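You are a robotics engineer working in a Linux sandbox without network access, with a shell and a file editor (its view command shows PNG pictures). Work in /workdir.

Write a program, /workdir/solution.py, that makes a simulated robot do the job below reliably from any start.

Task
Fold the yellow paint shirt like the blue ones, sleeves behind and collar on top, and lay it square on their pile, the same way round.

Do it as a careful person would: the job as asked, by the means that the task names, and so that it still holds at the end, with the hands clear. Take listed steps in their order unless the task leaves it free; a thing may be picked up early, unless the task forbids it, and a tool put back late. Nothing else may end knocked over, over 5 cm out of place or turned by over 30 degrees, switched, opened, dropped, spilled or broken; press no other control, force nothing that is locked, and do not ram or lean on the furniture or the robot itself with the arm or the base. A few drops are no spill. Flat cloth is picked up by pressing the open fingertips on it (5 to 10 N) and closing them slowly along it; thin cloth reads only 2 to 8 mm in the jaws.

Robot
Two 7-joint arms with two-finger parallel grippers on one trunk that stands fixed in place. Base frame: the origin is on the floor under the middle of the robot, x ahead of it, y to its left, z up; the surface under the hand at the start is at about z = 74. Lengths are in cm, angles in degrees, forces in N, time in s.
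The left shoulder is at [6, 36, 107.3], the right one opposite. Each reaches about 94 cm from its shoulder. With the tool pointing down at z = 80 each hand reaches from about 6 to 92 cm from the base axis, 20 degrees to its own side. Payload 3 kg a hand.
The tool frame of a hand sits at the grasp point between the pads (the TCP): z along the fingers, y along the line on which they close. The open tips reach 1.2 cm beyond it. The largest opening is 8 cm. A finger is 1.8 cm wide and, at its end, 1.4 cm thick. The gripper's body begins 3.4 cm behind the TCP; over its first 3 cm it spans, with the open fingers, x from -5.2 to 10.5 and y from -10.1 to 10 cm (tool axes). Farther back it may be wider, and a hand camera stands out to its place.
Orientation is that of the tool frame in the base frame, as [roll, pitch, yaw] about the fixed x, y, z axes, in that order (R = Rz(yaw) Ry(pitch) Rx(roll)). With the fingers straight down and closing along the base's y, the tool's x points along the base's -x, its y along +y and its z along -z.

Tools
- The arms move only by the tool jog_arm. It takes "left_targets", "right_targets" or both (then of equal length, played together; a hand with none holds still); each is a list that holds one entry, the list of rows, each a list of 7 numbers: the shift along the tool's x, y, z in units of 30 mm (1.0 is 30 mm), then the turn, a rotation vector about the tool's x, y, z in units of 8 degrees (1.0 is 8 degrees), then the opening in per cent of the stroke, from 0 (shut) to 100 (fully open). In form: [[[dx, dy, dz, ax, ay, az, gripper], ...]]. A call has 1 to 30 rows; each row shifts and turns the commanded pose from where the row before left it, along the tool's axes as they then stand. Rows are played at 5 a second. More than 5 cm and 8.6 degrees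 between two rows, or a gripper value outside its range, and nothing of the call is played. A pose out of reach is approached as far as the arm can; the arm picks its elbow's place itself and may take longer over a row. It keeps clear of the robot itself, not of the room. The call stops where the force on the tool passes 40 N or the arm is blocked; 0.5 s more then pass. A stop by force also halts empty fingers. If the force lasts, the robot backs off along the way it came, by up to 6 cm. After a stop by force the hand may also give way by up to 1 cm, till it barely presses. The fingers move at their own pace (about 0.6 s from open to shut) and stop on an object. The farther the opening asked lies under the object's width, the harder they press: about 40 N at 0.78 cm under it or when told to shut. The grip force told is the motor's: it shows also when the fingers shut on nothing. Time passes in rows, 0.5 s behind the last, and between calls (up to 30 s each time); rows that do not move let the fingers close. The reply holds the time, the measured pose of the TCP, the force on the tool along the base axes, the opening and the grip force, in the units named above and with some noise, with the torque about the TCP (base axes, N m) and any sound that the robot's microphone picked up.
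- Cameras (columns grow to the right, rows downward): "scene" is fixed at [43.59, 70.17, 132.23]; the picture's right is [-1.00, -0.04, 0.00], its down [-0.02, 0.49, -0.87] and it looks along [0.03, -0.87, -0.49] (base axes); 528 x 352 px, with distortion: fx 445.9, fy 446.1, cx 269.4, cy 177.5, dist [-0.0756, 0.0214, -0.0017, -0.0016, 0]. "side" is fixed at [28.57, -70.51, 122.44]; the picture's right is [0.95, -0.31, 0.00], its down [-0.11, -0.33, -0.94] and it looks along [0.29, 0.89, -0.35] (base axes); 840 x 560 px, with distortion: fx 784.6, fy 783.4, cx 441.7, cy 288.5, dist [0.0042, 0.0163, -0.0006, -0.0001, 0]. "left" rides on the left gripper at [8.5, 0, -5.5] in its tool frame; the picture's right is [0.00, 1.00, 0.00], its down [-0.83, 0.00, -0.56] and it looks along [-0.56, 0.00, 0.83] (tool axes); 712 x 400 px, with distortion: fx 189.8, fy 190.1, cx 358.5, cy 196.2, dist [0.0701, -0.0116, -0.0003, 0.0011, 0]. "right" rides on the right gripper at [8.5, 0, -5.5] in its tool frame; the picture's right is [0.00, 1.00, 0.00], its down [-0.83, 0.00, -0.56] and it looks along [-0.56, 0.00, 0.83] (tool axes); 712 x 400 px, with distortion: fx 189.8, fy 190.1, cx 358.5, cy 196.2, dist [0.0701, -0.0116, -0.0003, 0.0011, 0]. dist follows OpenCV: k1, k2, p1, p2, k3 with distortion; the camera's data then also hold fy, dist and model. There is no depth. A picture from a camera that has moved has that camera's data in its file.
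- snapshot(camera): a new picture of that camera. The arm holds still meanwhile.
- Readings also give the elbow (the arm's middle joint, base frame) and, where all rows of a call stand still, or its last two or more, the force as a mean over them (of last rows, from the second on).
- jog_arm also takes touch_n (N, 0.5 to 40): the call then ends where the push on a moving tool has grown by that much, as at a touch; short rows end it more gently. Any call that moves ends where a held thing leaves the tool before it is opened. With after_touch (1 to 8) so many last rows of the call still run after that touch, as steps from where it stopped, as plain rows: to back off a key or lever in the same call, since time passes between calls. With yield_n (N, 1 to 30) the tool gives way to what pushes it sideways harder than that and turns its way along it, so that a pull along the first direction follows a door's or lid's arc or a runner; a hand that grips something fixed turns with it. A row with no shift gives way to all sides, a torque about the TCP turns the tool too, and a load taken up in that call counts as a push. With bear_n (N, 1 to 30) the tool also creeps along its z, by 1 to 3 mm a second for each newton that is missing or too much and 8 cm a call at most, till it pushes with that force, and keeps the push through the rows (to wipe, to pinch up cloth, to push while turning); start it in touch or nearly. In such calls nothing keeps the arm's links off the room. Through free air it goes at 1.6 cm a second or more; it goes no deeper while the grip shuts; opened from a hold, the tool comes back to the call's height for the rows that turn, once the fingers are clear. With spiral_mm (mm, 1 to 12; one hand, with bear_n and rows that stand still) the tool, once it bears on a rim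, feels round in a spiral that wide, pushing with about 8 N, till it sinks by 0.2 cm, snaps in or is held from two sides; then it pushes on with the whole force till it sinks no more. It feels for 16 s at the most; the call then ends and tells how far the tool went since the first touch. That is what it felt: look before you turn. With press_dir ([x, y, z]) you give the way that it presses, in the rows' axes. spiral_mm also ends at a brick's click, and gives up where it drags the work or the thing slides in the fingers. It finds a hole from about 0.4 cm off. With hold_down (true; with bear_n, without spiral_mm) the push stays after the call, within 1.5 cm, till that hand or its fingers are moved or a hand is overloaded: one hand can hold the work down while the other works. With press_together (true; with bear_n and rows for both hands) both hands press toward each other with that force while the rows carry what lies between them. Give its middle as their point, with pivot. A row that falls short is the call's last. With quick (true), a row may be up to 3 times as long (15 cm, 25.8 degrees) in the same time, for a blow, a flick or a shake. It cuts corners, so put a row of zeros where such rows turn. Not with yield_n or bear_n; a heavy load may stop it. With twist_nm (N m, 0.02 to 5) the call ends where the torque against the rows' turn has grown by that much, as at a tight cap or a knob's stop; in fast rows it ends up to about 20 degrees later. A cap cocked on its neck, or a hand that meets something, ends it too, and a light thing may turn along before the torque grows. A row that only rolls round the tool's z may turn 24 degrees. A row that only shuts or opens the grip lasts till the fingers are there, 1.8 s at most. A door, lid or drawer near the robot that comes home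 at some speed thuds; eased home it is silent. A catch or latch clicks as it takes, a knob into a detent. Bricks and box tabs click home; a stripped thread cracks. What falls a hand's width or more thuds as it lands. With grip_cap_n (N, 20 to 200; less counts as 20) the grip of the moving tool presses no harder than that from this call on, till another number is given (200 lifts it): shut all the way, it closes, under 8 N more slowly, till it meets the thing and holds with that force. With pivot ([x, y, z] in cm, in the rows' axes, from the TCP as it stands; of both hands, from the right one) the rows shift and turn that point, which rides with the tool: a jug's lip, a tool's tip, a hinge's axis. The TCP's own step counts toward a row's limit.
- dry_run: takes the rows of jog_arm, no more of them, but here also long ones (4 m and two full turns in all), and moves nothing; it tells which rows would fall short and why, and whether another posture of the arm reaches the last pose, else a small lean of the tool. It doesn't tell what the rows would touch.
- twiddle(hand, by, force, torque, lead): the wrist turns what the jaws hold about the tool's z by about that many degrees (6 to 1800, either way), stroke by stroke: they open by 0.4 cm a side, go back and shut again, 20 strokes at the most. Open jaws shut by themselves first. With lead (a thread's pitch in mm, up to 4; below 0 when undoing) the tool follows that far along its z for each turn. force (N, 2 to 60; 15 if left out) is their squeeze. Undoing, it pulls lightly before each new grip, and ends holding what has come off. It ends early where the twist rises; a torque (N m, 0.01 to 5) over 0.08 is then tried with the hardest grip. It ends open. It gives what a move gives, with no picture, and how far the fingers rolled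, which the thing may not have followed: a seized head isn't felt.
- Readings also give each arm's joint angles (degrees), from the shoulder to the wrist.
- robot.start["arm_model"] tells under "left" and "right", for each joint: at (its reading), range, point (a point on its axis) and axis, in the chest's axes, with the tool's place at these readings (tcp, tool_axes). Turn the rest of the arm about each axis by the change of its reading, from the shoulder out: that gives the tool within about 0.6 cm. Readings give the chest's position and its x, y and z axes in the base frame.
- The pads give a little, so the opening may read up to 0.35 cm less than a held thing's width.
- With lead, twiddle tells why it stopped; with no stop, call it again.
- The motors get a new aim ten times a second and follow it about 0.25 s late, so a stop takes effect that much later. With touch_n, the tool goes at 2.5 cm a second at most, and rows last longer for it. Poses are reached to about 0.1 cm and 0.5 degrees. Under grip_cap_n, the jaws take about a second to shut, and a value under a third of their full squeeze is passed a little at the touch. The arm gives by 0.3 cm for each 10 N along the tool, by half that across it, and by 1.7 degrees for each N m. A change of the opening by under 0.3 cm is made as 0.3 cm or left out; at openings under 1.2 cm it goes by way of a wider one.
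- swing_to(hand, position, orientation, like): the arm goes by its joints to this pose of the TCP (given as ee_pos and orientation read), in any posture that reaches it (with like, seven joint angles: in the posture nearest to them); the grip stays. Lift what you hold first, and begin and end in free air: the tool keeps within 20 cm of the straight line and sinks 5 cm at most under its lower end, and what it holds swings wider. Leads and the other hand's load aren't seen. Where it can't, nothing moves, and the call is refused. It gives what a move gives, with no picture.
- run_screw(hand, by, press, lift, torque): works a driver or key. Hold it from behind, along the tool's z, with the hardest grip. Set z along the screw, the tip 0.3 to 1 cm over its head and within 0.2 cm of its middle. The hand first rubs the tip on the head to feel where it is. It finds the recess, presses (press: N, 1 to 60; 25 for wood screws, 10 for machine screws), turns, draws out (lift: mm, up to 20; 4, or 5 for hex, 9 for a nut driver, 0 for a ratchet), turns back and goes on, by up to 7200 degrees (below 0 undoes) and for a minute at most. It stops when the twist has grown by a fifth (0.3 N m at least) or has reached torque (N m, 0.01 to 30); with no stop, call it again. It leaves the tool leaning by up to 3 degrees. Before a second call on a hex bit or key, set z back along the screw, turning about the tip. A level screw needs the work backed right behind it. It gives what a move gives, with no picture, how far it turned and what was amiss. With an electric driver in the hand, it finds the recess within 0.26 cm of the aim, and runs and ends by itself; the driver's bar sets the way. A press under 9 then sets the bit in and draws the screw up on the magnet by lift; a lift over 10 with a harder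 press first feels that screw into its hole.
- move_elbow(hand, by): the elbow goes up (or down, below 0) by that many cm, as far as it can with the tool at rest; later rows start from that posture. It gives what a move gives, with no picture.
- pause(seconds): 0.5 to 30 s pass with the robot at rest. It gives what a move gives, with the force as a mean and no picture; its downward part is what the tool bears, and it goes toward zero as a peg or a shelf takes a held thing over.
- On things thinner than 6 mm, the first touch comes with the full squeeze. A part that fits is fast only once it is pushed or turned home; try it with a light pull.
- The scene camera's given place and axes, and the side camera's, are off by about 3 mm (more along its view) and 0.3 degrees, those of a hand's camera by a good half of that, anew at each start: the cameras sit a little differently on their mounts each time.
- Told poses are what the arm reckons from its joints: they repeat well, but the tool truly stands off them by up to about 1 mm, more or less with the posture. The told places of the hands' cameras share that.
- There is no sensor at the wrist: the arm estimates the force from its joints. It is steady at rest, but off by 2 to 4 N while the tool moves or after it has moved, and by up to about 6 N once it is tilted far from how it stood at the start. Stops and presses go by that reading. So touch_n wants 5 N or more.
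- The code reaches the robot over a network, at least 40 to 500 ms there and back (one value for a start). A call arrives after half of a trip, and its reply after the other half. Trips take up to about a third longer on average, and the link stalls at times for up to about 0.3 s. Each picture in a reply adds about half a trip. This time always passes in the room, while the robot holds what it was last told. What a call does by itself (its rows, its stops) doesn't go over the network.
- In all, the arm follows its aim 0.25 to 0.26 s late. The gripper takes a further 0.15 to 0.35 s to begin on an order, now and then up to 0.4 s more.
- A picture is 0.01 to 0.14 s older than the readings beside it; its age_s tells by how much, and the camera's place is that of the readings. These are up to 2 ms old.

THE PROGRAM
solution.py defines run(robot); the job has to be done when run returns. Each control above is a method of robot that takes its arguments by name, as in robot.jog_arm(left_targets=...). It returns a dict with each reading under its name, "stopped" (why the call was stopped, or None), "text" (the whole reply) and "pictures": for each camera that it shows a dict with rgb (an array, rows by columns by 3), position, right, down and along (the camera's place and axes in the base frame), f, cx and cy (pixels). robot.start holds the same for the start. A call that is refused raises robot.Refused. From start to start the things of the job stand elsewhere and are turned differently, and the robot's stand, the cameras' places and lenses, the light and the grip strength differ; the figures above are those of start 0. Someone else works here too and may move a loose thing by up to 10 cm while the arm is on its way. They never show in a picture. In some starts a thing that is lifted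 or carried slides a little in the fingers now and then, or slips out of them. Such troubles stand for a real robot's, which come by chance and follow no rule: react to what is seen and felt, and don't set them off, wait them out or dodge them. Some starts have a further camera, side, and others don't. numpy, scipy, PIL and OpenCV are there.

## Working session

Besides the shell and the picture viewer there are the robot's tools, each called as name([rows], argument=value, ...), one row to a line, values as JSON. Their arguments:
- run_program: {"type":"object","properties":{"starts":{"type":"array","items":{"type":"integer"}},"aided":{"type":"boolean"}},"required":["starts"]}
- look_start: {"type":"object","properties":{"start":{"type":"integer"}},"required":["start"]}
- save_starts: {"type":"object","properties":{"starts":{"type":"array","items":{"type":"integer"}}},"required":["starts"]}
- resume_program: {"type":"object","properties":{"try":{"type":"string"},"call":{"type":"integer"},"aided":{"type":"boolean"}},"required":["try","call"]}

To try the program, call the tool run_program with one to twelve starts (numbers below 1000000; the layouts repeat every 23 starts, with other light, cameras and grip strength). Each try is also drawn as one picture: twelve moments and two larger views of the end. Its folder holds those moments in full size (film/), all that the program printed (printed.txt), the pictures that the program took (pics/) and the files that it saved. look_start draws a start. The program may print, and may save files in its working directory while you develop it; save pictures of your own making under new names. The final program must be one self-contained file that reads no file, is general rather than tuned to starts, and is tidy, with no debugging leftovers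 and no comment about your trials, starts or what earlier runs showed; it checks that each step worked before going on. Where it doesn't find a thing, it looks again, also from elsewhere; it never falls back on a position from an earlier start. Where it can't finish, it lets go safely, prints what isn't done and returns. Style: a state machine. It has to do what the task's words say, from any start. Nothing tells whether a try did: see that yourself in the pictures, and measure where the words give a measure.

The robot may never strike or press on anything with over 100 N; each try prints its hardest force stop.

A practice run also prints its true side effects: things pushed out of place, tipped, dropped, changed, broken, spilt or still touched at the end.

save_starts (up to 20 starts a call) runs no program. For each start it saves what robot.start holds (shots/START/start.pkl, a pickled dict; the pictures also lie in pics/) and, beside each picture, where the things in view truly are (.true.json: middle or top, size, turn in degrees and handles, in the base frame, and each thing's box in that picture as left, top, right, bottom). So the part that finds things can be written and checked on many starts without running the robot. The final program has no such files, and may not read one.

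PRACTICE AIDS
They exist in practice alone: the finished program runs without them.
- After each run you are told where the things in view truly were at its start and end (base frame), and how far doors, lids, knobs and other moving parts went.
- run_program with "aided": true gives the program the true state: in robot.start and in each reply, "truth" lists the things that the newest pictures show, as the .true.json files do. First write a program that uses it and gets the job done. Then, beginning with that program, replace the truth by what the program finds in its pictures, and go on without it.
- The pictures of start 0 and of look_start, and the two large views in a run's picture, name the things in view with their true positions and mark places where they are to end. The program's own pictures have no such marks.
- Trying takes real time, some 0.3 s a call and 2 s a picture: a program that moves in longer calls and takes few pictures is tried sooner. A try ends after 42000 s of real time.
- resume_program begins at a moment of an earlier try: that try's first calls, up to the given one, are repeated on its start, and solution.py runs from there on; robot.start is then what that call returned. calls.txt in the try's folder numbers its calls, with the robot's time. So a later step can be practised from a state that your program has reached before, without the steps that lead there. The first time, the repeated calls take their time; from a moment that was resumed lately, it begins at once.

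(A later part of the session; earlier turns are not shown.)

```bash
cd /workdir && cat src/b_vision.py; cat dev/debug.py dev/var.py dev/strips.py dev/ends.py dev/grid.py; cat dev/layouts.py | head -40
```

```text
# ---------------------------------------------------------------- vision

CELL = 0.25
MAP_X = np.arange(10, 95, CELL)
MAP_Y = np.arange(-85, 65, CELL)
MAP_GRID = np.stack(np.meshgrid(MAP_X, MAP_Y, indexing="ij"), axis=-1)


def hsv_of(rgb):
    return cv2.split(cv2.cvtColor(rgb.astype(np.float32) / 255, cv2.COLOR_RGB2HSV))


def hue_split(picture):
    """The hue between wood and yellow cloth under this camera's colour cast."""
    hue, saturation, value = hsv_of(cv2.GaussianBlur(picture["rgb"], (0, 0), 1.5))
    warm = hue[(saturation > 0.35) & (value > 0.2) & (hue > 15) & (hue < 65)]
    if warm.size < 2000:
        return None
    split = np.mean(np.percentile(warm, [5, 95]))
    for _ in range(10):
        wood, cloth = warm[warm <= split], warm[warm > split]
        if min(wood.size, cloth.size) < 500:
            return None
        wood, cloth = np.median(wood), np.median(cloth)
        split = (wood + cloth) / 2
    return split if cloth > 1.3 * wood else None


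class TopView:
    """A hand camera's picture redrawn from above on a level plane, sorted by colour."""

    def __init__(self, picture, split, z):
        self.eye, self.z = np.asarray(picture["position"], float), z
        ray = np.dstack([MAP_GRID, np.full(MAP_GRID.shape[:2], z)]) - self.eye
        depth = np.maximum(ray @ picture["along"], 1e-3)
        x, y = ray @ picture["right"] / depth, ray @ picture["down"] / depth
        x, y = np.clip(x, -3, 3), np.clip(y, -3, 3)
        k1, k2, p1, p2, k3 = picture.get("dist", np.zeros(5))
        r2 = x * x + y * y
        gain = 1 + r2 * (k1 + r2 * (k2 + r2 * k3))
        col = picture["cx"] + picture["f"] * (x * gain + 2 * p1 * x * y + p2 * (r2 + 2 * x * x))
        row = picture["cy"] + picture.get("fy", picture["f"]) * (
            y * gain + p1 * (r2 + 2 * y * y) + 2 * p2 * x * y)
        rows, cols = picture["rgb"].shape[:2]
        gripper = (y > 0.62) | ((y > 0.22) & (np.abs(x) < 0.25 + 1.5 * y))
        self.seen = (r2 < 3.5) & ~gripper & (col > 1) & (col < cols - 2) & (row > 1) & (row < rows - 2)
        self.rgb = cv2.remap(cv2.GaussianBlur(picture["rgb"], (0, 0), 0.7),
                             np.where(self.seen, col, -9).astype(np.float32),
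                             np.where(self.seen, row, -9).astype(np.float32), cv2.INTER_LINEAR)
        hue, saturation, value = hsv_of(self.rgb)
        lit = self.seen & (value > 0.1)
        self.yellow = lit & (saturation > 0.4) & (hue > split) & (hue < 75)
        self.wood = lit & (saturation > 0.3) & (hue > 12) & (hue <= split)
        self.blue = self.seen & (value > 0.05) & (saturation > 0.22) & (hue > 170) & (hue < 235)
        self.pale = self.seen & (saturation < 0.33) & (value > 0.35) & ~self.wood & ~self.blue


def largest(mask):
    """The largest patch of a mask, with its holes filled."""
    mask = cv2.morphologyEx(mask.astype(np.uint8), cv2.MORPH_OPEN, np.ones((3, 3), np.uint8))
    contours, _ = cv2.findContours(mask, cv2.RETR_EXTERNAL, cv2.CHAIN_APPROX_NONE)
    patch = np.zeros_like(mask)
    if contours:
        cv2.drawContours(patch, [max(contours, key=cv2.contourArea)], 0, 1, cv2.FILLED)
    return patch > 0


def area(mask):
    return np.count_nonzero(mask) * CELL ** 2


def placed(outline, poses):
    """An outline at many poses (x, y, heading): an array of poses by points by 2."""
    turn = np.radians(poses[:, 2:3])
    c, s = np.cos(turn), np.sin(turn)
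    return np.stack([poses[:, :1] + c * outline[:, 0] - s * outline[:, 1],
                     poses[:, 1:2] + s * outline[:, 0] + c * outline[:, 1]], axis=-1)


def densified(outline, spacing=1.0):
    ends = np.roll(outline, -1, axis=0)
    return np.vstack([np.linspace(a, b, int(np.ceil(np.linalg.norm(b - a) / spacing)), endpoint=False)
                      for a, b in zip(outline, ends)])


class Evidence:
    """A signed map that can be summed inside outlines, by Green's theorem."""

    def __init__(self, weights):
        weights = cv2.GaussianBlur(weights.astype(np.float32), (0, 0), 1.0)
        self.running = (np.cumsum(weights, axis=0) - weights / 2) * CELL

    def inside(self, outlines):
        step = np.roll(outlines, -1, axis=1) - outlines
        cells = (outlines + step / 2 - [MAP_X[0], MAP_Y[0]]) / CELL
        sums = map_coordinates(self.running, np.moveaxis(cells, -1, 0), order=1, mode="nearest")
        return (sums * step[..., 1]).sum(axis=1)


def best_place(score, guesses):
    """Climb from the best few guesses to the pose with the highest score."""
    moves = np.stack(np.meshgrid(*[(0, -1, 1)] * 3), axis=-1).reshape(-1, 3) * [1, 1, 2.5]
    found = []
    for pose in guesses[np.argsort(-score(guesses))[:4]]:
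        for size in (2, 1, 0.5, 0.25, 0.12, 0.06):
            for _ in range(12):
                scores = score(pose + size * moves)
                if scores.argmax() == 0:
                    break
                pose = pose + size * moves[scores.argmax()]
        found.append((scores.max(), *pose))
    _, x, y, heading = max(found)
    return Place(x, y, wrap(heading))


def guesses_round(mask, middle_u):
    """Poses of any heading that put a thing's middle near the middle of a mask."""
    x, y = MAP_GRID[mask].mean(axis=0)
    shifts = (-6, -3, 0, 3, 6)
    return np.array([[x + dx - middle_u * unit(a)[0], y + dy - middle_u * unit(a)[1], a]
                     for a in range(-180, 180, 10) for dx in shifts for dy in shifts])


def mask_of(outline, place):
    points = placed(outline, place.pose)[0]
    cells = (points - [MAP_X[0], MAP_Y[0]]) / CELL
    mask = np.zeros(MAP_GRID.shape[:2], np.uint8)
    cv2.fillPoly(mask, [np.round(cells[:, ::-1] * 16).astype(np.int32)], 1, shift=4)
    return mask > 0


def cloth_votes(views):
    """Above 0 where the views show yellow cloth, below 0 where they show table or pile."""
    return sum(v.yellow.astype(float) - v.wood - v.blue for v in views)


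def cloth_score(votes, outline):
    """A function that tells, for many poses of an outline, the area of cloth less that of table in it."""
    evidence, outline = Evidence(np.clip(votes, -1, 1)), densified(outline)
    return lambda poses: evidence.inside(placed(outline, poses))


def lies_at(views, outline, place):
    """Whether the cloth shows in this outline, and fits no place nearby clearly better."""
    score = cloth_score(cloth_votes(views), outline)
    here, best = score(place.pose), score(best_place(score, place.pose).pose)
    return here[0] > 200 and best[0] - here[0] < 100


def find_shirt(views):
    """Where the open shirt lies, and how well it fills its outline (0 to 1)."""
    votes = cloth_votes(views)
    cloth = largest(votes > 0)
    if area(cloth) < 300:
        return None, 0.0
    place = best_place(cloth_score(votes, SHIRT), guesses_round(cloth, 23))
    model = mask_of(SHIRT, place)
    wrong = area(model & (votes < 0)) + area(cloth & ~model)
    return place, area(cloth & model) / (area(cloth & model) + wrong)


def find_pile(views, near=None):
    """Where the pile's top shirt lies, and which share of it shows (0 to 1)."""
    blue = largest(np.any([v.blue for v in views], axis=0))
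    if area(blue) < 60:
        return None, 0.0
    rim, emblem = densified(FOLDED, 0.7), ellipse(FOLDED_PRINT_U, 5.1, 6.6)
    cues = []
    for view in views:
        top = view.blue | (view.pale & filled_hull(blue))
        cues.append((view, Evidence(top.astype(float) - view.wood - 0.5 * (view.pale & ~top)),
                     Evidence((view.pale & top).astype(float) - view.blue)))

    def on_plane(view, points, z):
        return view.eye[:2] + (points - view.eye[:2]) * (view.eye[2] - view.z) / (view.eye[2] - z)

    def score(poses):
        edge, total = placed(rim, poses), 0.0
        along = np.roll(edge, -1, axis=1) - np.roll(edge, 1, axis=1)
        for view, body, white in cues:
            facing = ((view.eye[:2] - edge) * along[..., ::-1] * [1, -1]).sum(axis=-1) > 0
            shape = np.where(facing[..., None], on_plane(view, edge, TABLE + 0.6),
                             on_plane(view, edge, PILE_TOP - 1.2))
            total += body.inside(shape)
            total += white.inside(on_plane(view, placed(emblem, poses), PILE_TOP - 0.4))
        return total

    guesses = guesses_round(blue, 0)
    if near is not None:
        guesses = guesses[np.abs(wrap(guesses[:, 2] - near.heading)) < 45]
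    place = best_place(score, guesses)
    model = mask_of(FOLDED, place)
    shown = np.any([v.blue | v.pale for v in views], axis=0) & filled_hull(blue)
    return place, area(shown & model) / area(model)


def filled_hull(mask):
    hull = np.zeros(mask.shape, np.uint8)
    cv2.fillConvexPoly(hull, cv2.convexHull(cv2.findNonZero(mask.astype(np.uint8))), 1)
    return hull > 0


@dataclass
class Packet:
    """The shirt when partly or wholly folded: its frame is at its middle."""
    place: Place
    length: float
    width: float
    fill: float
    print_at: np.ndarray
    print_area: float

    @property
    def outline(self):
        return np.array([(-1, -1), (1, -1), (1, 1), (-1, 1)]) * [self.length / 2, self.width / 2]

    def __str__(self):
        return f"{self.length:.1f} by {self.width:.1f} cm at {self.place}"


def find_packet(views, heading):
    """The folded cloth's outline, with its long axis near the given heading."""
    votes = cloth_votes(views)
    mask = largest(cv2.morphologyEx((votes > 0).astype(np.uint8), cv2.MORPH_CLOSE,
                                    np.ones((5, 5), np.uint8)))
    if area(mask) < 150:
        return None
    mask |= filled_hull(mask) & (votes == 0)
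    points = MAP_GRID[mask]

    def bounds(angle):
        return np.percentile(Place(0, 0, angle).local(points[::3]), [0.7, 99.3], axis=0)

    heading = min(heading + np.arange(-30, 30.1, 3), key=lambda a: np.prod(np.ptp(bounds(a), axis=0)))
    heading = min(heading + np.arange(-3, 3.1, 0.5), key=lambda a: np.prod(np.ptp(bounds(a), axis=0)))
    low, high = bounds(heading)
    length, width = (high - low) / 0.986
    place = Place(0, 0, heading).moved(*(low + high) / 2)
    white = largest(mask & (votes <= 0) & np.any([v.pale for v in views], axis=0))
    print_at = place.local(MAP_GRID[white]).mean(axis=0) if white.any() else np.zeros(2)
    return Packet(place, length, width, area(mask) / (length * width), print_at, area(white))




# ---- dev logging
_LOG=open('log.txt','w')
def _log(*a,**k): print(*a,file=_LOG,flush=True)
class _Spy:
    def __init__(s, robot): s._r = robot; s.n = 0; s.lastT = None
    def __getattr__(s, k):
        f = getattr(s._r, k)
        if k in ('start', 'Refused'): return f
        def g(**kw):
            r = f(**kw); s.n += 1
            if k == 'dry_run': _log(f'  [{s.n}] dry', r['text'][:200].replace('\n', ' / ')); return r
            if k != 'snapshot':
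                _log(f'  [{s.n}]', r['t'], *[f'{a}={b}' for a, b in kw.items() if 'targets' not in a], r['stopped'] or '',
                      *[f"| {h[0]} {np.round(r[h+'_ee_pos'],1).tolist()} Fz{r[h+'_ft_force'][2]} g{r[h+'_finger_gap']}" for h in HANDS], flush=True)
                extra = [l for l in r['text'].split('\n') if not l.startswith(('left', 'right', 'chest', 't:', 'stops so'))]
                if extra: _log('     ', extra)
            elif 'truth' in r:
                y = [t for t in r['truth'] if 'yellow' in t['name']]
                if y and (s.lastT != s.n - 1): _log(f'  [{s.n}] T', *[f"{a}={b}" for a, b in y[0].items() if a not in ('name', 'lies_open')])
                if y: s.lastT = s.n
            return r
        return g
_run = run
def run(robot): _run(_Spy(robot))
def _traced(name,show):
    f=globals()[name]
    def g(*a,**k):
        r=f(*a,**k); _log('   >',name,show(r,*a)); return r
    globals()[name]=g
def _gain(r,views,outline,place):
    sc=cloth_score(cloth_votes(views),outline); b=best_place(sc,place.pose)
    return r,np.round([sc(place.pose)[0],sc(b.pose)[0]-sc(place.pose)[0],*place.local(b.at(0,0)),b.heading-place.heading],1)
_traced('lies_at',_gain)
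_traced('find_shirt',lambda r,*a:f'{r[0]} {r[1]:.2f}')
_traced('find_pile',lambda r,*a:f'{r[0]} {r[1]:.2f}')
_traced('find_packet',lambda r,*a:r and f'{r} fill {r.fill:.2f} print {r.print_area:.0f} {np.round(r.print_at,1)}')
_traced('faults_of',lambda r,p,q:(r,np.round(q.local(p.place.at(0,0)),1)))
_check=Job.check
def check(self):
    r=_check(self)
    for c in ('side','scene'):
        with suppress(Exception): self.robot.snapshot(camera=c)
    return r
Job.check=check

_no=lambda pile:False
A=dict(both_reach=_no,SIDE_FOLD_ALONE=8.2,RIGHT_ALONE={'right':1.3})
B=dict(both_reach=_no,SIDE_FOLD_ALONE=8.2,RIGHT_ALONE={'right':-1.3})
C=dict(both_reach=_no,SIDE_FOLD_ALONE=7.9)
VARIANTS={15:A,4:A,14:B,9:B,12:C,16:C}
_run2=run
def run(robot):
    b=max([t for t in robot.start['truth'] if 'blue' in t['name']],key=lambda t:t['centre'][2])
    i=int(np.argmin([np.hypot(L[3]-b['centre'][0],L[4]-b['centre'][1])+abs(L[5]-b['yaw']-90) for L in LAYOUTS]))
    _log('layout',i,VARIANTS.get(i)); globals().update(VARIANTS.get(i,{}))
    _run2(robot)
import sys,glob; sys.path.insert(0,'dev')
from ends import *
# strips.py run starts... : strip view and end view for each
run=sys.argv[1]; cols=[]
for s in sys.argv[2:]:
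    d=f'runs/{run}_start{s}'; fs=sorted(glob.glob(d+'/pics/*.png')); L=LAYOUTS[int(s)%23]
    hand=[f for f in fs if f.endswith(('left.png','right.png'))]
    a=own(load(hand[4]),51.3,17,3,74.8,25,374/50,False)[:374,77:297] if len(hand)>4 else np.zeros((374,220,3),'u1')
    b=own(load(hand[-1]),*L[3:],79.2)[:374,37:337]
    im=np.ascontiguousarray(np.hstack([a,b])); cv2.putText(im,d[5:],(4,14),0,.5,(255,255,255)); cols.append(im)
while len(cols)%4: cols.append(cols[0]*0)
save('dev/m1.png',np.vstack([np.hstack(cols[k:k+4]) for k in range(0,len(cols),4)]))
# ends.py out rows: each row = run_dir:picnames(comma):z ; rectified in the pile's frame (or strip)
import sys,glob,re; sys.path.insert(0,'dev')
from vis import *; exec(open('dev/layouts.py').read())
def own(p,x,y,a,z,h=17,S=11,box=True):
    g=h-np.arange(int(2*h*S))/S; U,V=np.meshgrid(g,g,indexing='ij'); c,s=np.cos(np.radians(a)),np.sin(np.radians(a))
    u,v=project(p,np.dstack([x+U*c-V*s,y+U*s+V*c,np.full_like(U,z)]))
    im=cv2.remap(p['rgb'],u.astype('f4'),v.astype('f4'),cv2.INTER_CUBIC)
    if box: cv2.rectangle(im,(int((h-9.45)*S),int((h-11.45)*S)),(int((h+9.45)*S),int((h+11.45)*S)),(255,0,0),1)
    return im
def crop(p,x,y,z,N=374,half=19):
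    u,v=project(p,[x,y,z]); d=np.linalg.norm(np.array([x,y,z])-p['position']); r=int(p['f']*half/d)
    return cv2.resize(cv2.getRectSubPix(p['rgb'],(2*r,2*r),(float(u),float(v))),(N,N),interpolation=cv2.INTER_CUBIC)
if __name__=='__main__':
    rows=[]
    for a in sys.argv[1:]:
        d,names=a.split(':'); d=glob.glob(f'runs/{d}')[0]; L=LAYOUTS[int(d.split('start')[-1])%23]; ims=[]
        for n in names.split(','):
            strip=n.endswith('s'); raw=n.endswith('r'); k=int(n.rstrip('sr')); f=sorted(glob.glob(f'{d}/pics/*.png'))[k]; p=load(f)
            if strip: im=own(p,51,16.5,3,74.8,25,374/50,False)
            elif raw or 'side' in f or 'scene' in f: im=crop(p,L[3],L[4],80)
            else: im=own(p,*L[3:],79.2)
            cv2.putText(im,d[5:]+' '+f.split('/')[-1][:-4],(4,14),0,.45,(255,255,255)); ims.append(im[:374,:374])
        rows.append(ims)
    n=max(map(len,rows)); save('dev/m1.png',np.vstack([np.hstack(r+[r[0]*0]*(n-len(r))) for r in rows]))
# grid.py W run:idx,idx ... raw pictures by position in the sorted list
import sys,glob,cv2,numpy as np
W=int(sys.argv[1]); rows=[]
for a in sys.argv[2:]:
    d,ks=a.split(':'); fs=sorted(glob.glob(f'runs/{d}/pics/*.png')); ims=[]
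    for k in ks.split(','):
        f=[f for f in fs if f.split('/')[-1].startswith(k[1:].zfill(3))][0] if k[0]=='n' else fs[int(k)]
        im=cv2.imread(f); im=cv2.resize(im,(W,int(W*.6)),interpolation=cv2.INTER_AREA)
        cv2.putText(im,d[4:]+' '+f.split('/')[-1][:-4],(4,14),0,.45,(255,255,255)); ims.append(im)
    rows.append(ims)
n=max(map(len,rows)); cv2.imwrite('dev/m1.png',np.vstack([np.hstack(r+[r[0]*0]*(n-len(r))) for r in rows]))
LAYOUTS=[[34.8, 5.7, -3.9, 45.4, -40.8, 31.0], [27.9, 14.7, 3.0, 47.5, -37.7, -27.0], [30.2, 3.4, 8.5, 53.1, -45.6, 28.0], [35.2, 7.1, -6.4, 55.5, -41.2, 15.0], [32.8, 10.6, -9.1, 53.1, -42.8, 27.0], [37.2, 1.2, 16.5, 48.1, -35.0, -27.0], [26.5, 1.3, -1.8, 43.7, -43.1, -4.0], [37.0, 1.9, 21.3, 49.5, -37.3, 25.0], [33.2, 9.4, -9.7, 52.9, -41.6, -3.0], [34.5, 20.2, -19.4, 47.5, -37.7, 0.0], [28.1, -7.2, -1.5, 43.3, -48.7, -5.0], [32.0, 11.5, -12.4, 50.0, -44.2, -10.0], [30.8, 5.8, -5.4, 45.1, -36.7, -10.0], [29.1, 2.8, 1.8, 51.4, -38.4, 1.0], [29.1, 3.0, -1.0, 54.1, -46.3, -17.0], [31.1, 0.3, 0.9, 60.7, -50.6, 5.0], [27.6, 1.0, 1.9, 53.8, -41.3, 26.0], [30.4, 14.8, 0.2, 53.7, -36.7, -23.0], [32.7, 4.7, -9.9, 47.0, -44.4, 13.0], [34.2, 10.0, 2.7, 52.8, -39.5, -18.0], [30.6, 11.6, -9.2, 42.6, -40.3, 15.0], [34.5, -7.4, 3.3, 42.6, -40.2, 3.0], [34.4, 3.0, 11.2, 51.5, -39.3, -20.0]]
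```

```bash
cd /workdir && python3 dev/strips.py 016 230 232 240 241 250 252 245 234 244 239 246 242 && cat runs/016_start230/log.txt | cut -c1-260
```

```text
layout 0 None
   > find_pile (45.4, -40.6) at 31.6 degrees 0.53
   > find_shirt (34.6, 5.8) at -3.8 degrees 0.98
  [1] 3.2  | l [50.0, 31.9, 104.0] Fz-0.5 g8.0 | r [42.9, -38.0, 106.0] Fz0.8 g8.0
  [2] T centre=[57.9, 4.1, 74.2] corners=[[33.7, -11.0, 74.2], [67.6, -21.9, 74.3], [71.1, 28.5, 74.3], [35.9, 22.3, 74.2]] top_z=74.8 own_corners=[[35.9, 22.3, 74.2], [33.7, -11.0, 74.2], [67.6, -21.9, 74.3], [71.1, 28.5, 74.3]] neck=[78.1, 2.7, 74.2]
   > find_pile (45.1, -40.8) at 31.4 degrees 0.91
   > find_shirt (34.7, 5.6) at -4.1 degrees 0.98
  [4] 8.3  | l [74.8, 11.5, 86.0] Fz1.0 g4.02 | r [37.6, 14.0, 86.0] Fz-0.7 g4.06
  [5] T centre=[57.9, 4.1, 74.2] corners=[[33.7, -11.0, 74.2], [67.6, -21.9, 74.3], [71.1, 28.5, 74.3], [35.9, 22.3, 74.2]] top_z=74.8 own_corners=[[35.9, 22.3, 74.2], [33.7, -11.0, 74.2], [67.6, -21.9, 74.3], [71.1, 28.5, 74.3]] neck=[78.1, 2.7, 74.2]
   > lies_at (np.True_, array([9.186e+02, 1.320e+01, 3.000e-01, 4.000e-01, 3.000e-01]))
  [7] 10.0  | l [74.7, 11.3, 76.0] Fz0.1 g4.02 | r [37.2, 14.0, 76.2] Fz1.6 g4.06
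  [8] 11.5 bear_n=7.5  | l [74.8, 11.3, 75.5] Fz7.1 g4.02 | r [37.3, 14.0, 75.5] Fz9.1 g4.06
  [9] 18.7 bear_n=7.5  | l [74.8, 11.2, 75.5] Fz7.6 g0.39 | r [37.3, 14.1, 75.5] Fz6.7 g0.39
  [10] 19.8  | l [74.7, 11.4, 79.5] Fz-1.8 g0.39 | r [37.3, 13.9, 79.7] Fz-0.8 g0.39
  [11] 24.0  | l [68.8, 34.0, 111.0] Fz0.0 g0.39 | r [31.1, 32.0, 111.0] Fz1.8 g0.39
  [12] 30.3  | l [71.2, -8.9, 77.4] Fz0.3 g0.39 | r [33.7, -11.0, 77.4] Fz-0.1 g0.39
  [13] 34.7  | l [69.3, 23.4, 76.6] Fz0.7 g0.39 | r [31.8, 21.5, 76.6] Fz2.0 g0.39
  [14] 36.1  | l [69.3, 23.8, 76.7] Fz0.0 g2.38 | r [31.7, 21.7, 76.7] Fz0.5 g2.38
  [15] 39.7  | l [51.6, 30.8, 104.0] Fz-1.2 g8.0 | r [53.5, -3.0, 104.0] Fz-0.6 g8.0
  [16] T centre=[53.8, 15.6, 74.6] corners=[[30.4, 22.6, 75.1], [31.6, 5.0, 74.4], [73.8, 8.7, 74.9], [72.3, 25.3, 75.1]] top_z=76.1 own_corners=[[30.4, 15.9, 74.2], [31.2, 12.0, 74.1], [64.4, 23.0, 74.1], [65.4, 9.2, 75.0]] neck=[73.5, 17.7, 74.2]
   > find_shirt (32.2, 27.5) at -38.9 degrees 0.51
   > find_packet 43.2 by 18.1 cm at (52.2, 15.6) at 4.0 degrees fill 0.98 print 109 [7.  0.3]
  [18] 42.6  | l [51.2, 20.6, 89.2] Fz-1.5 g7.37 | r [51.9, 10.4, 89.0] Fz0.1 g7.22
  [19] dry every row is in reach
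  [20] T centre=[53.8, 15.6, 74.6] corners=[[30.4, 22.6, 75.1], [31.6, 5.0, 74.4], [73.8, 8.7, 74.9], [72.3, 25.3, 75.1]] top_z=76.1 own_corners=[[30.4, 15.9, 74.2], [31.2, 12.0, 74.1], [64.4, 23.0, 74.1], [65.4, 9.2, 75.0]] neck=[73.5, 17.7, 74.2]
   > lies_at (np.True_, array([ 6.162e+02,  4.400e+00, -3.000e-01,  1.000e-01,  3.000e-01]))
  [22] 46.0  | l [51.2, 20.8, 76.5] Fz0.3 g7.06 | r [52.0, 10.4, 76.6] Fz1.6 g7.22
  [23] 47.4 bear_n=7.5  | l [51.2, 20.6, 75.9] Fz4.1 g7.06 | r [52.0, 10.6, 75.9] Fz5.8 g7.22
  [24] 52.0 bear_n=7.5  | l [51.2, 20.5, 75.8] Fz7.2 g0.78 | r [52.0, 10.7, 75.9] Fz7.6 g0.78
  [25] 54.9  | l [51.3, 20.9, 100.7] Fz-1.8 g0.78 | r [51.9, 10.4, 100.6] Fz-0.4 g0.74
  [26] 59.9  | l [44.5, -35.2, 102.2] Fz-1.1 g0.74 | r [49.8, -44.0, 102.1] Fz1.8 g0.74
  [27] T centre=[48.7, -39.0, 93.9] corners=[[40.4, -33.9, 84.5], [51.4, -46.6, 101.2], [58.0, -41.0, 84.7], [50.8, -30.4, 84.3]] top_z=103.6 own_corners=[[46.0, -37.0, 82.9], [48.5, -40.6, 82.9], [45.7, -39.7, 87.7], [54.9, -42.6, 91.8]] neck=[50.1, -37.4, 83
   > find_pile (45.3, -40.5) at 34.2 degrees 0.76
  [29] 66.0  | l [35.3, -40.7, 81.0] Fz0.9 g0.74 | r [40.9, -49.8, 81.1] Fz1.7 g0.74
  [30] 68.1  | l [35.1, -41.1, 81.0] Fz-1.0 g2.85 | r [41.0, -49.7, 81.0] Fz1.2 g2.85
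  [31] 69.6  | l [34.8, -41.1, 87.1] Fz-1.7 g2.85 | r [40.4, -49.8, 87.2] Fz0.1 g2.85
  [32] 70.8  | l [32.3, -34.4, 91.3] Fz-0.8 g2.85 | r [43.5, -50.2, 91.7] Fz0.8 g2.85
  [33] 71.7  | l [32.2, -34.0, 91.6] Fz-1.6 g2.85 | r [45.1, -50.4, 93.8] Fz1.0 g2.85
  [34] 72.5  | l [31.9, -33.4, 91.9] Fz-1.6 g2.85 | r [46.6, -50.5, 96.0] Fz-0.8 g2.85
  [35] 74.4  | l [30.4, -29.4, 94.4] Fz-1.2 g2.85 | r [48.1, -50.7, 98.3] Fz1.4 g2.85
  [36] 75.3  | l [30.4, -29.4, 95.9] Fz-1.9 g2.85 | r [48.1, -50.7, 98.3] Fz1.9 g2.85
  [37] 79.9  | l [50.0, 31.9, 103.8] Fz-0.3 g8.0 | r [43.0, -38.0, 106.0] Fz1.0 g8.0
  [38] T centre=[44.6, -41.5, 79.7] corners=[[32.5, -39.8, 81.2], [42.0, -53.0, 79.2], [58.9, -42.8, 78.9], [50.0, -28.2, 78.9]] top_z=82.0 own_corners=[[48.6, -34.8, 79.6], [52.4, -38.7, 78.9], [46.7, -38.7, 78.7], [51.7, -45.2, 80.3]] neck=[54.3, -34.8, 78.3
   > find_pile None 0.00
   > find_shirt (-4.5, -17.8) at -78.7 degrees 0.00
   > find_packet 25.1 by 21.1 cm at (46.6, -41.4) at 32.5 degrees fill 0.95 print 154 [-3.1 -0.3]
  [40] 82.9  | l [50.0, 32.1, 104.0] Fz-0.5 g8.0 | r [44.4, -41.2, 107.2] Fz0.8 g8.0
  [41] T centre=[44.6, -41.5, 79.7] corners=[[32.5, -39.8, 81.2], [42.0, -53.0, 79.2], [58.9, -42.8, 78.9], [50.0, -28.2, 78.9]] top_z=82.0 own_corners=[[48.6, -34.8, 79.6], [52.4, -38.7, 78.9], [46.7, -38.7, 78.7], [51.7, -45.2, 80.3]] neck=[54.3, -34.8, 78.3
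   > find_packet 22.0 by 18.2 cm at (45.2, -41.1) at 32.8 degrees fill 0.96 print 118 [-2.6  0.3]
   > faults_of ([], array([-0.3, -0.3]))
```

View /workdir/dev/m1.png

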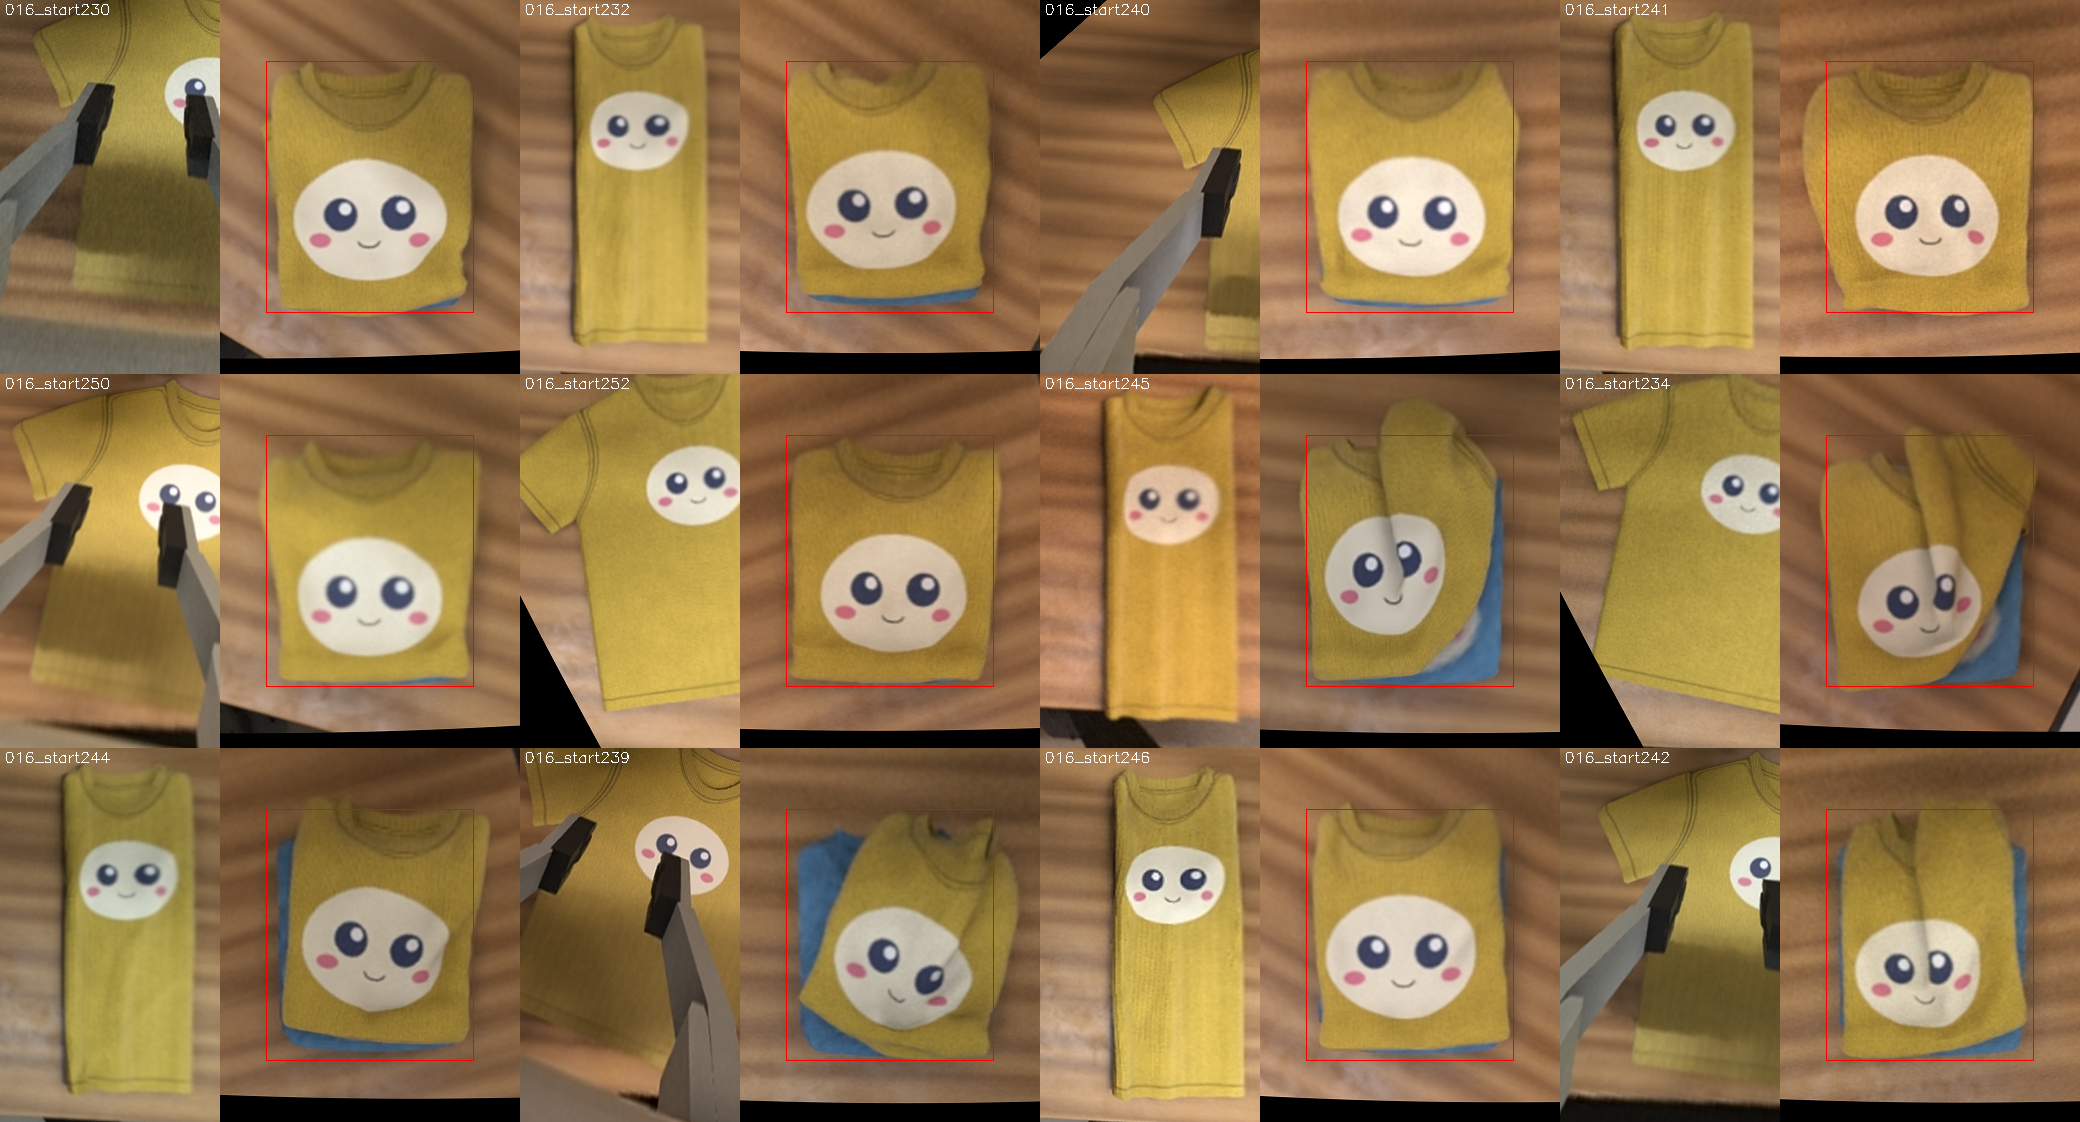

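```bash
cd /workdir && python3 dev/ends.py '016_start230:-3,-2,-1' '016_start232:-3,-2,-1' '016_start241:-3,-2,-1' '016_start250:-3,-2,-1' && for s in 230 232 240 241 250 252 246; do echo == $s; grep -E "find_pile|find_packet|faults|lies_at" runs/016_start$s/log.txt | cut -c1-150; grep " T " runs/016_start$s/log.txt | tail -1 | cut -c1-330; done
```

```text
== 230
   > find_pile (45.4, -40.6) at 31.6 degrees 0.53
   > find_pile (45.1, -40.8) at 31.4 degrees 0.91
   > lies_at (np.True_, array([9.186e+02, 1.320e+01, 3.000e-01, 4.000e-01, 3.000e-01]))
   > find_packet 43.2 by 18.1 cm at (52.2, 15.6) at 4.0 degrees fill 0.98 print 109 [7.  0.3]
   > lies_at (np.True_, array([ 6.162e+02,  4.400e+00, -3.000e-01,  1.000e-01,  3.000e-01]))
   > find_pile (45.3, -40.5) at 34.2 degrees 0.76
   > find_pile None 0.00
   > find_packet 25.1 by 21.1 cm at (46.6, -41.4) at 32.5 degrees fill 0.95 print 154 [-3.1 -0.3]
   > find_packet 22.0 by 18.2 cm at (45.2, -41.1) at 32.8 degrees fill 0.96 print 118 [-2.6  0.3]
   > faults_of ([], array([-0.3, -0.3]))
  [41] T centre=[44.6, -41.5, 79.7] corners=[[32.5, -39.8, 81.2], [42.0, -53.0, 79.2], [58.9, -42.8, 78.9], [50.0, -28.2, 78.9]] top_z=82.0 own_corners=[[48.6, -34.8, 79.6], [52.4, -38.7, 78.9], [46.7, -38.7, 78.7], [51.7, -45.2, 80.3]] neck=[54.3, -34.8, 78.3]
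== 232
   > find_pile (53.5, -45.1) at 28.9 degrees 0.92
   > lies_at (np.True_, array([ 8.74e+02,  2.86e+01,  5.00e-01,  1.00e+00, -9.00e-01]))
   > find_packet 42.9 by 18.0 cm at (52.0, 15.7) at 3.5 degrees fill 1.00 print 104 [7.  0.6]
   > lies_at (np.True_, array([ 6.015e+02,  1.900e+00, -2.000e-01,  1.000e-01,  3.000e-01]))
   > find_pile (53.2, -45.4) at 27.0 degrees 0.67
   > find_packet 20.7 by 18.0 cm at (53.6, -45.3) at 30.4 degrees fill 0.97 print 112 [-2.6  0.9]
   > faults_of ([], array([ 0.3, -0.2]))
  [31] T centre=[53.1, -45.7, 79.9] corners=[[40.9, -42.9, 79.9], [48.9, -57.3, 79.2], [66.6, -47.8, 79.0], [58.4, -32.7, 78.8]] top_z=82.2 own_corners=[[58.8, -37.9, 78.7], [61.2, -43.1, 79.3], [57.7, -41.6, 79.6], [59.8, -49.8, 81.0]] neck=[61.2, -39.7, 78.3]
== 240
   > find_pile (43.5, -48.9) at -6.7 degrees 0.22
   > find_pile (43.4, -48.9) at -4.8 degrees 0.94
   > lies_at (np.True_, array([ 9.454e+02,  4.300e+00, -0.000e+00,  2.000e-01,  0.000e+00]))
   > find_packet 43.4 by 17.7 cm at (51.7, 15.3) at 4.0 degrees fill 0.98 print 101 [6.8 0.3]
   > lies_at (np.True_, array([ 6.131e+02,  2.200e+00, -3.000e-01, -0.000e+00, -3.000e-01]))
   > find_pile (43.3, -48.2) at -1.9 degrees 0.73
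   > find_packet 21.0 by 18.4 cm at (43.5, -48.9) at -5.3 degrees fill 0.97 print 114 [-2.9  0. ]
   > faults_of ([], array([ 0.1, -0.3]))
  [34] T centre=[42.6, -48.6, 79.8] corners=[[32.8, -56.3, 79.6], [53.3, -56.8, 79.8], [54.4, -41.0, 79.3], [34.8, -39.8, 79.9]] top_z=82.5 own_corners=[[50.2, -46.4, 78.3], [50.4, -52.9, 78.9], [46.7, -48.2, 79.8], [47.7, -54.1, 81.8]] neck=[53.4, -50.0, 78.3]
== 241
   > find_pile (49.8, -44.3) at -10.5 degrees 0.91
   > lies_at (np.True_, array([ 9.403e+02,  8.200e+00,  3.000e-01,  3.000e-01, -5.000e-01]))
   > find_packet 43.9 by 18.0 cm at (51.8, 15.1) at 3.5 degrees fill 1.00 print 103 [7.1 0.3]
   > lies_at (np.True_, array([ 6.247e+02,  5.500e+00, -4.000e-01, -0.000e+00, -1.100e+00]))
   > find_pile (49.9, -43.8) at -7.0 degrees 0.66
   > find_packet 22.0 by 20.2 cm at (49.8, -43.1) at -9.2 degrees fill 0.95 print 108 [-2.3 -0.7]
   > faults_of ([], array([-0.2,  0.9]))
  [31] T centre=[49.4, -43.1, 79.6] corners=[[38.0, -51.1, 79.2], [58.7, -54.9, 78.5], [60.8, -35.0, 78.2], [40.7, -34.8, 80.3]] top_z=82.1 own_corners=[[56.8, -41.6, 78.7], [55.0, -45.8, 79.9], [53.5, -45.1, 79.2], [57.3, -42.5, 78.3]] neck=[60.5, -45.1, 78.3]
== 250
   > find_pile (42.5, -40.4) at 14.2 degrees 0.73
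   > find_pile (42.5, -40.3) at 14.6 degrees 0.91
   > lies_at (np.True_, array([8.794e+02, 1.940e+01, 1.000e-01, 7.000e-01, 3.000e-01]))
   > find_packet 43.1 by 17.7 cm at (51.9, 15.6) at 3.5 degrees fill 1.00 print 106 [6.9 0.5]
   > lies_at (np.True_, array([ 6.125e+02,  4.500e+00, -3.000e-01, -1.000e-01, -5.000e-01]))
   > find_pile (42.6, -39.8) at 18.9 degrees 0.69
   > find_packet 20.8 by 19.2 cm at (42.2, -40.6) at 16.2 degrees fill 0.95 print 112 [-2.8  0.4]
   > faults_of ([], array([-0.5, -0.4]))
  [34] T centre=[42.0, -40.4, 79.7] corners=[[30.5, -35.0, 80.3], [34.8, -51.1, 79.8], [54.4, -46.8, 79.7], [48.8, -28.4, 78.6]] top_z=82.1 own_corners=[[48.4, -37.0, 79.9], [49.6, -39.4, 78.8], [47.9, -38.9, 79.2], [49.4, -43.2, 80.9]] neck=[52.1, -37.1, 78.3]
== 252
   > find_pile (51.3, -39.1) at -21.4 degrees 0.80
   > find_pile (51.3, -39.2) at -20.3 degrees 0.85
   > find_pile (51.5, -39.2) at -20.3 degrees 0.88
   > lies_at (np.True_, array([ 8.983e+02,  2.020e+01,  5.000e-01,  4.000e-01, -6.000e-01]))
   > find_packet 43.1 by 18.4 cm at (52.2, 15.5) at 4.0 degrees fill 0.99 print 107 [ 6.9 -0. ]
   > lies_at (np.True_, array([ 6.161e+02,  2.000e+00, -2.000e-01,  1.000e-01,  3.000e-01]))
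   > find_pile (51.6, -39.1) at -19.5 degrees 0.73
   > find_packet 21.1 by 18.5 cm at (51.0, -39.5) at -20.9 degrees fill 0.98 print 108 [-2.6  0. ]
   > faults_of ([], array([-0.4, -0.6]))
  [37] T centre=[50.6, -39.1, 79.7] corners=[[38.9, -43.0, 79.8], [57.6, -51.7, 79.7], [64.0, -34.5, 78.5], [45.3, -27.3, 79.8]] top_z=81.8 own_corners=[[57.6, -40.0, 79.5], [55.8, -43.4, 78.8], [55.1, -40.2, 79.3], [53.0, -45.6, 80.9]] neck=[61.0, -43.6, 78.3]
== 246
   > find_pile (54.1, -41.5) at 25.6 degrees 0.91
   > lies_at (np.True_, array([ 8.782e+02,  2.210e+01, -2.000e-01,  3.000e-01,  1.100e+00]))
   > find_packet 43.5 by 17.5 cm at (51.7, 13.8) at 2.0 degrees fill 0.97 print 94 [6.8 0.9]
   > lies_at (np.True_, array([ 5.921e+02,  7.800e+00, -3.000e-01,  0.000e+00,  1.700e+00]))
   > find_pile (53.7, -40.8) at 24.2 degrees 0.41
   > find_packet 21.4 by 17.2 cm at (54.2, -41.1) at 27.9 degrees fill 0.99 print 119 [-2.3  0.8]
   > faults_of ([], array([ 0.3, -0. ]))
  [30] T centre=[53.4, -41.4, 79.9] corners=[[41.1, -38.3, 80.2], [48.8, -53.2, 79.9], [66.9, -42.1, 79.7], [59.7, -28.9, 78.4]] top_z=82.4 own_corners=[[59.7, -37.5, 79.5], [60.9, -39.5, 79.0], [58.5, -38.9, 80.2], [59.9, -45.4, 80.5]] neck=[63.0, -35.8, 78.3]
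```

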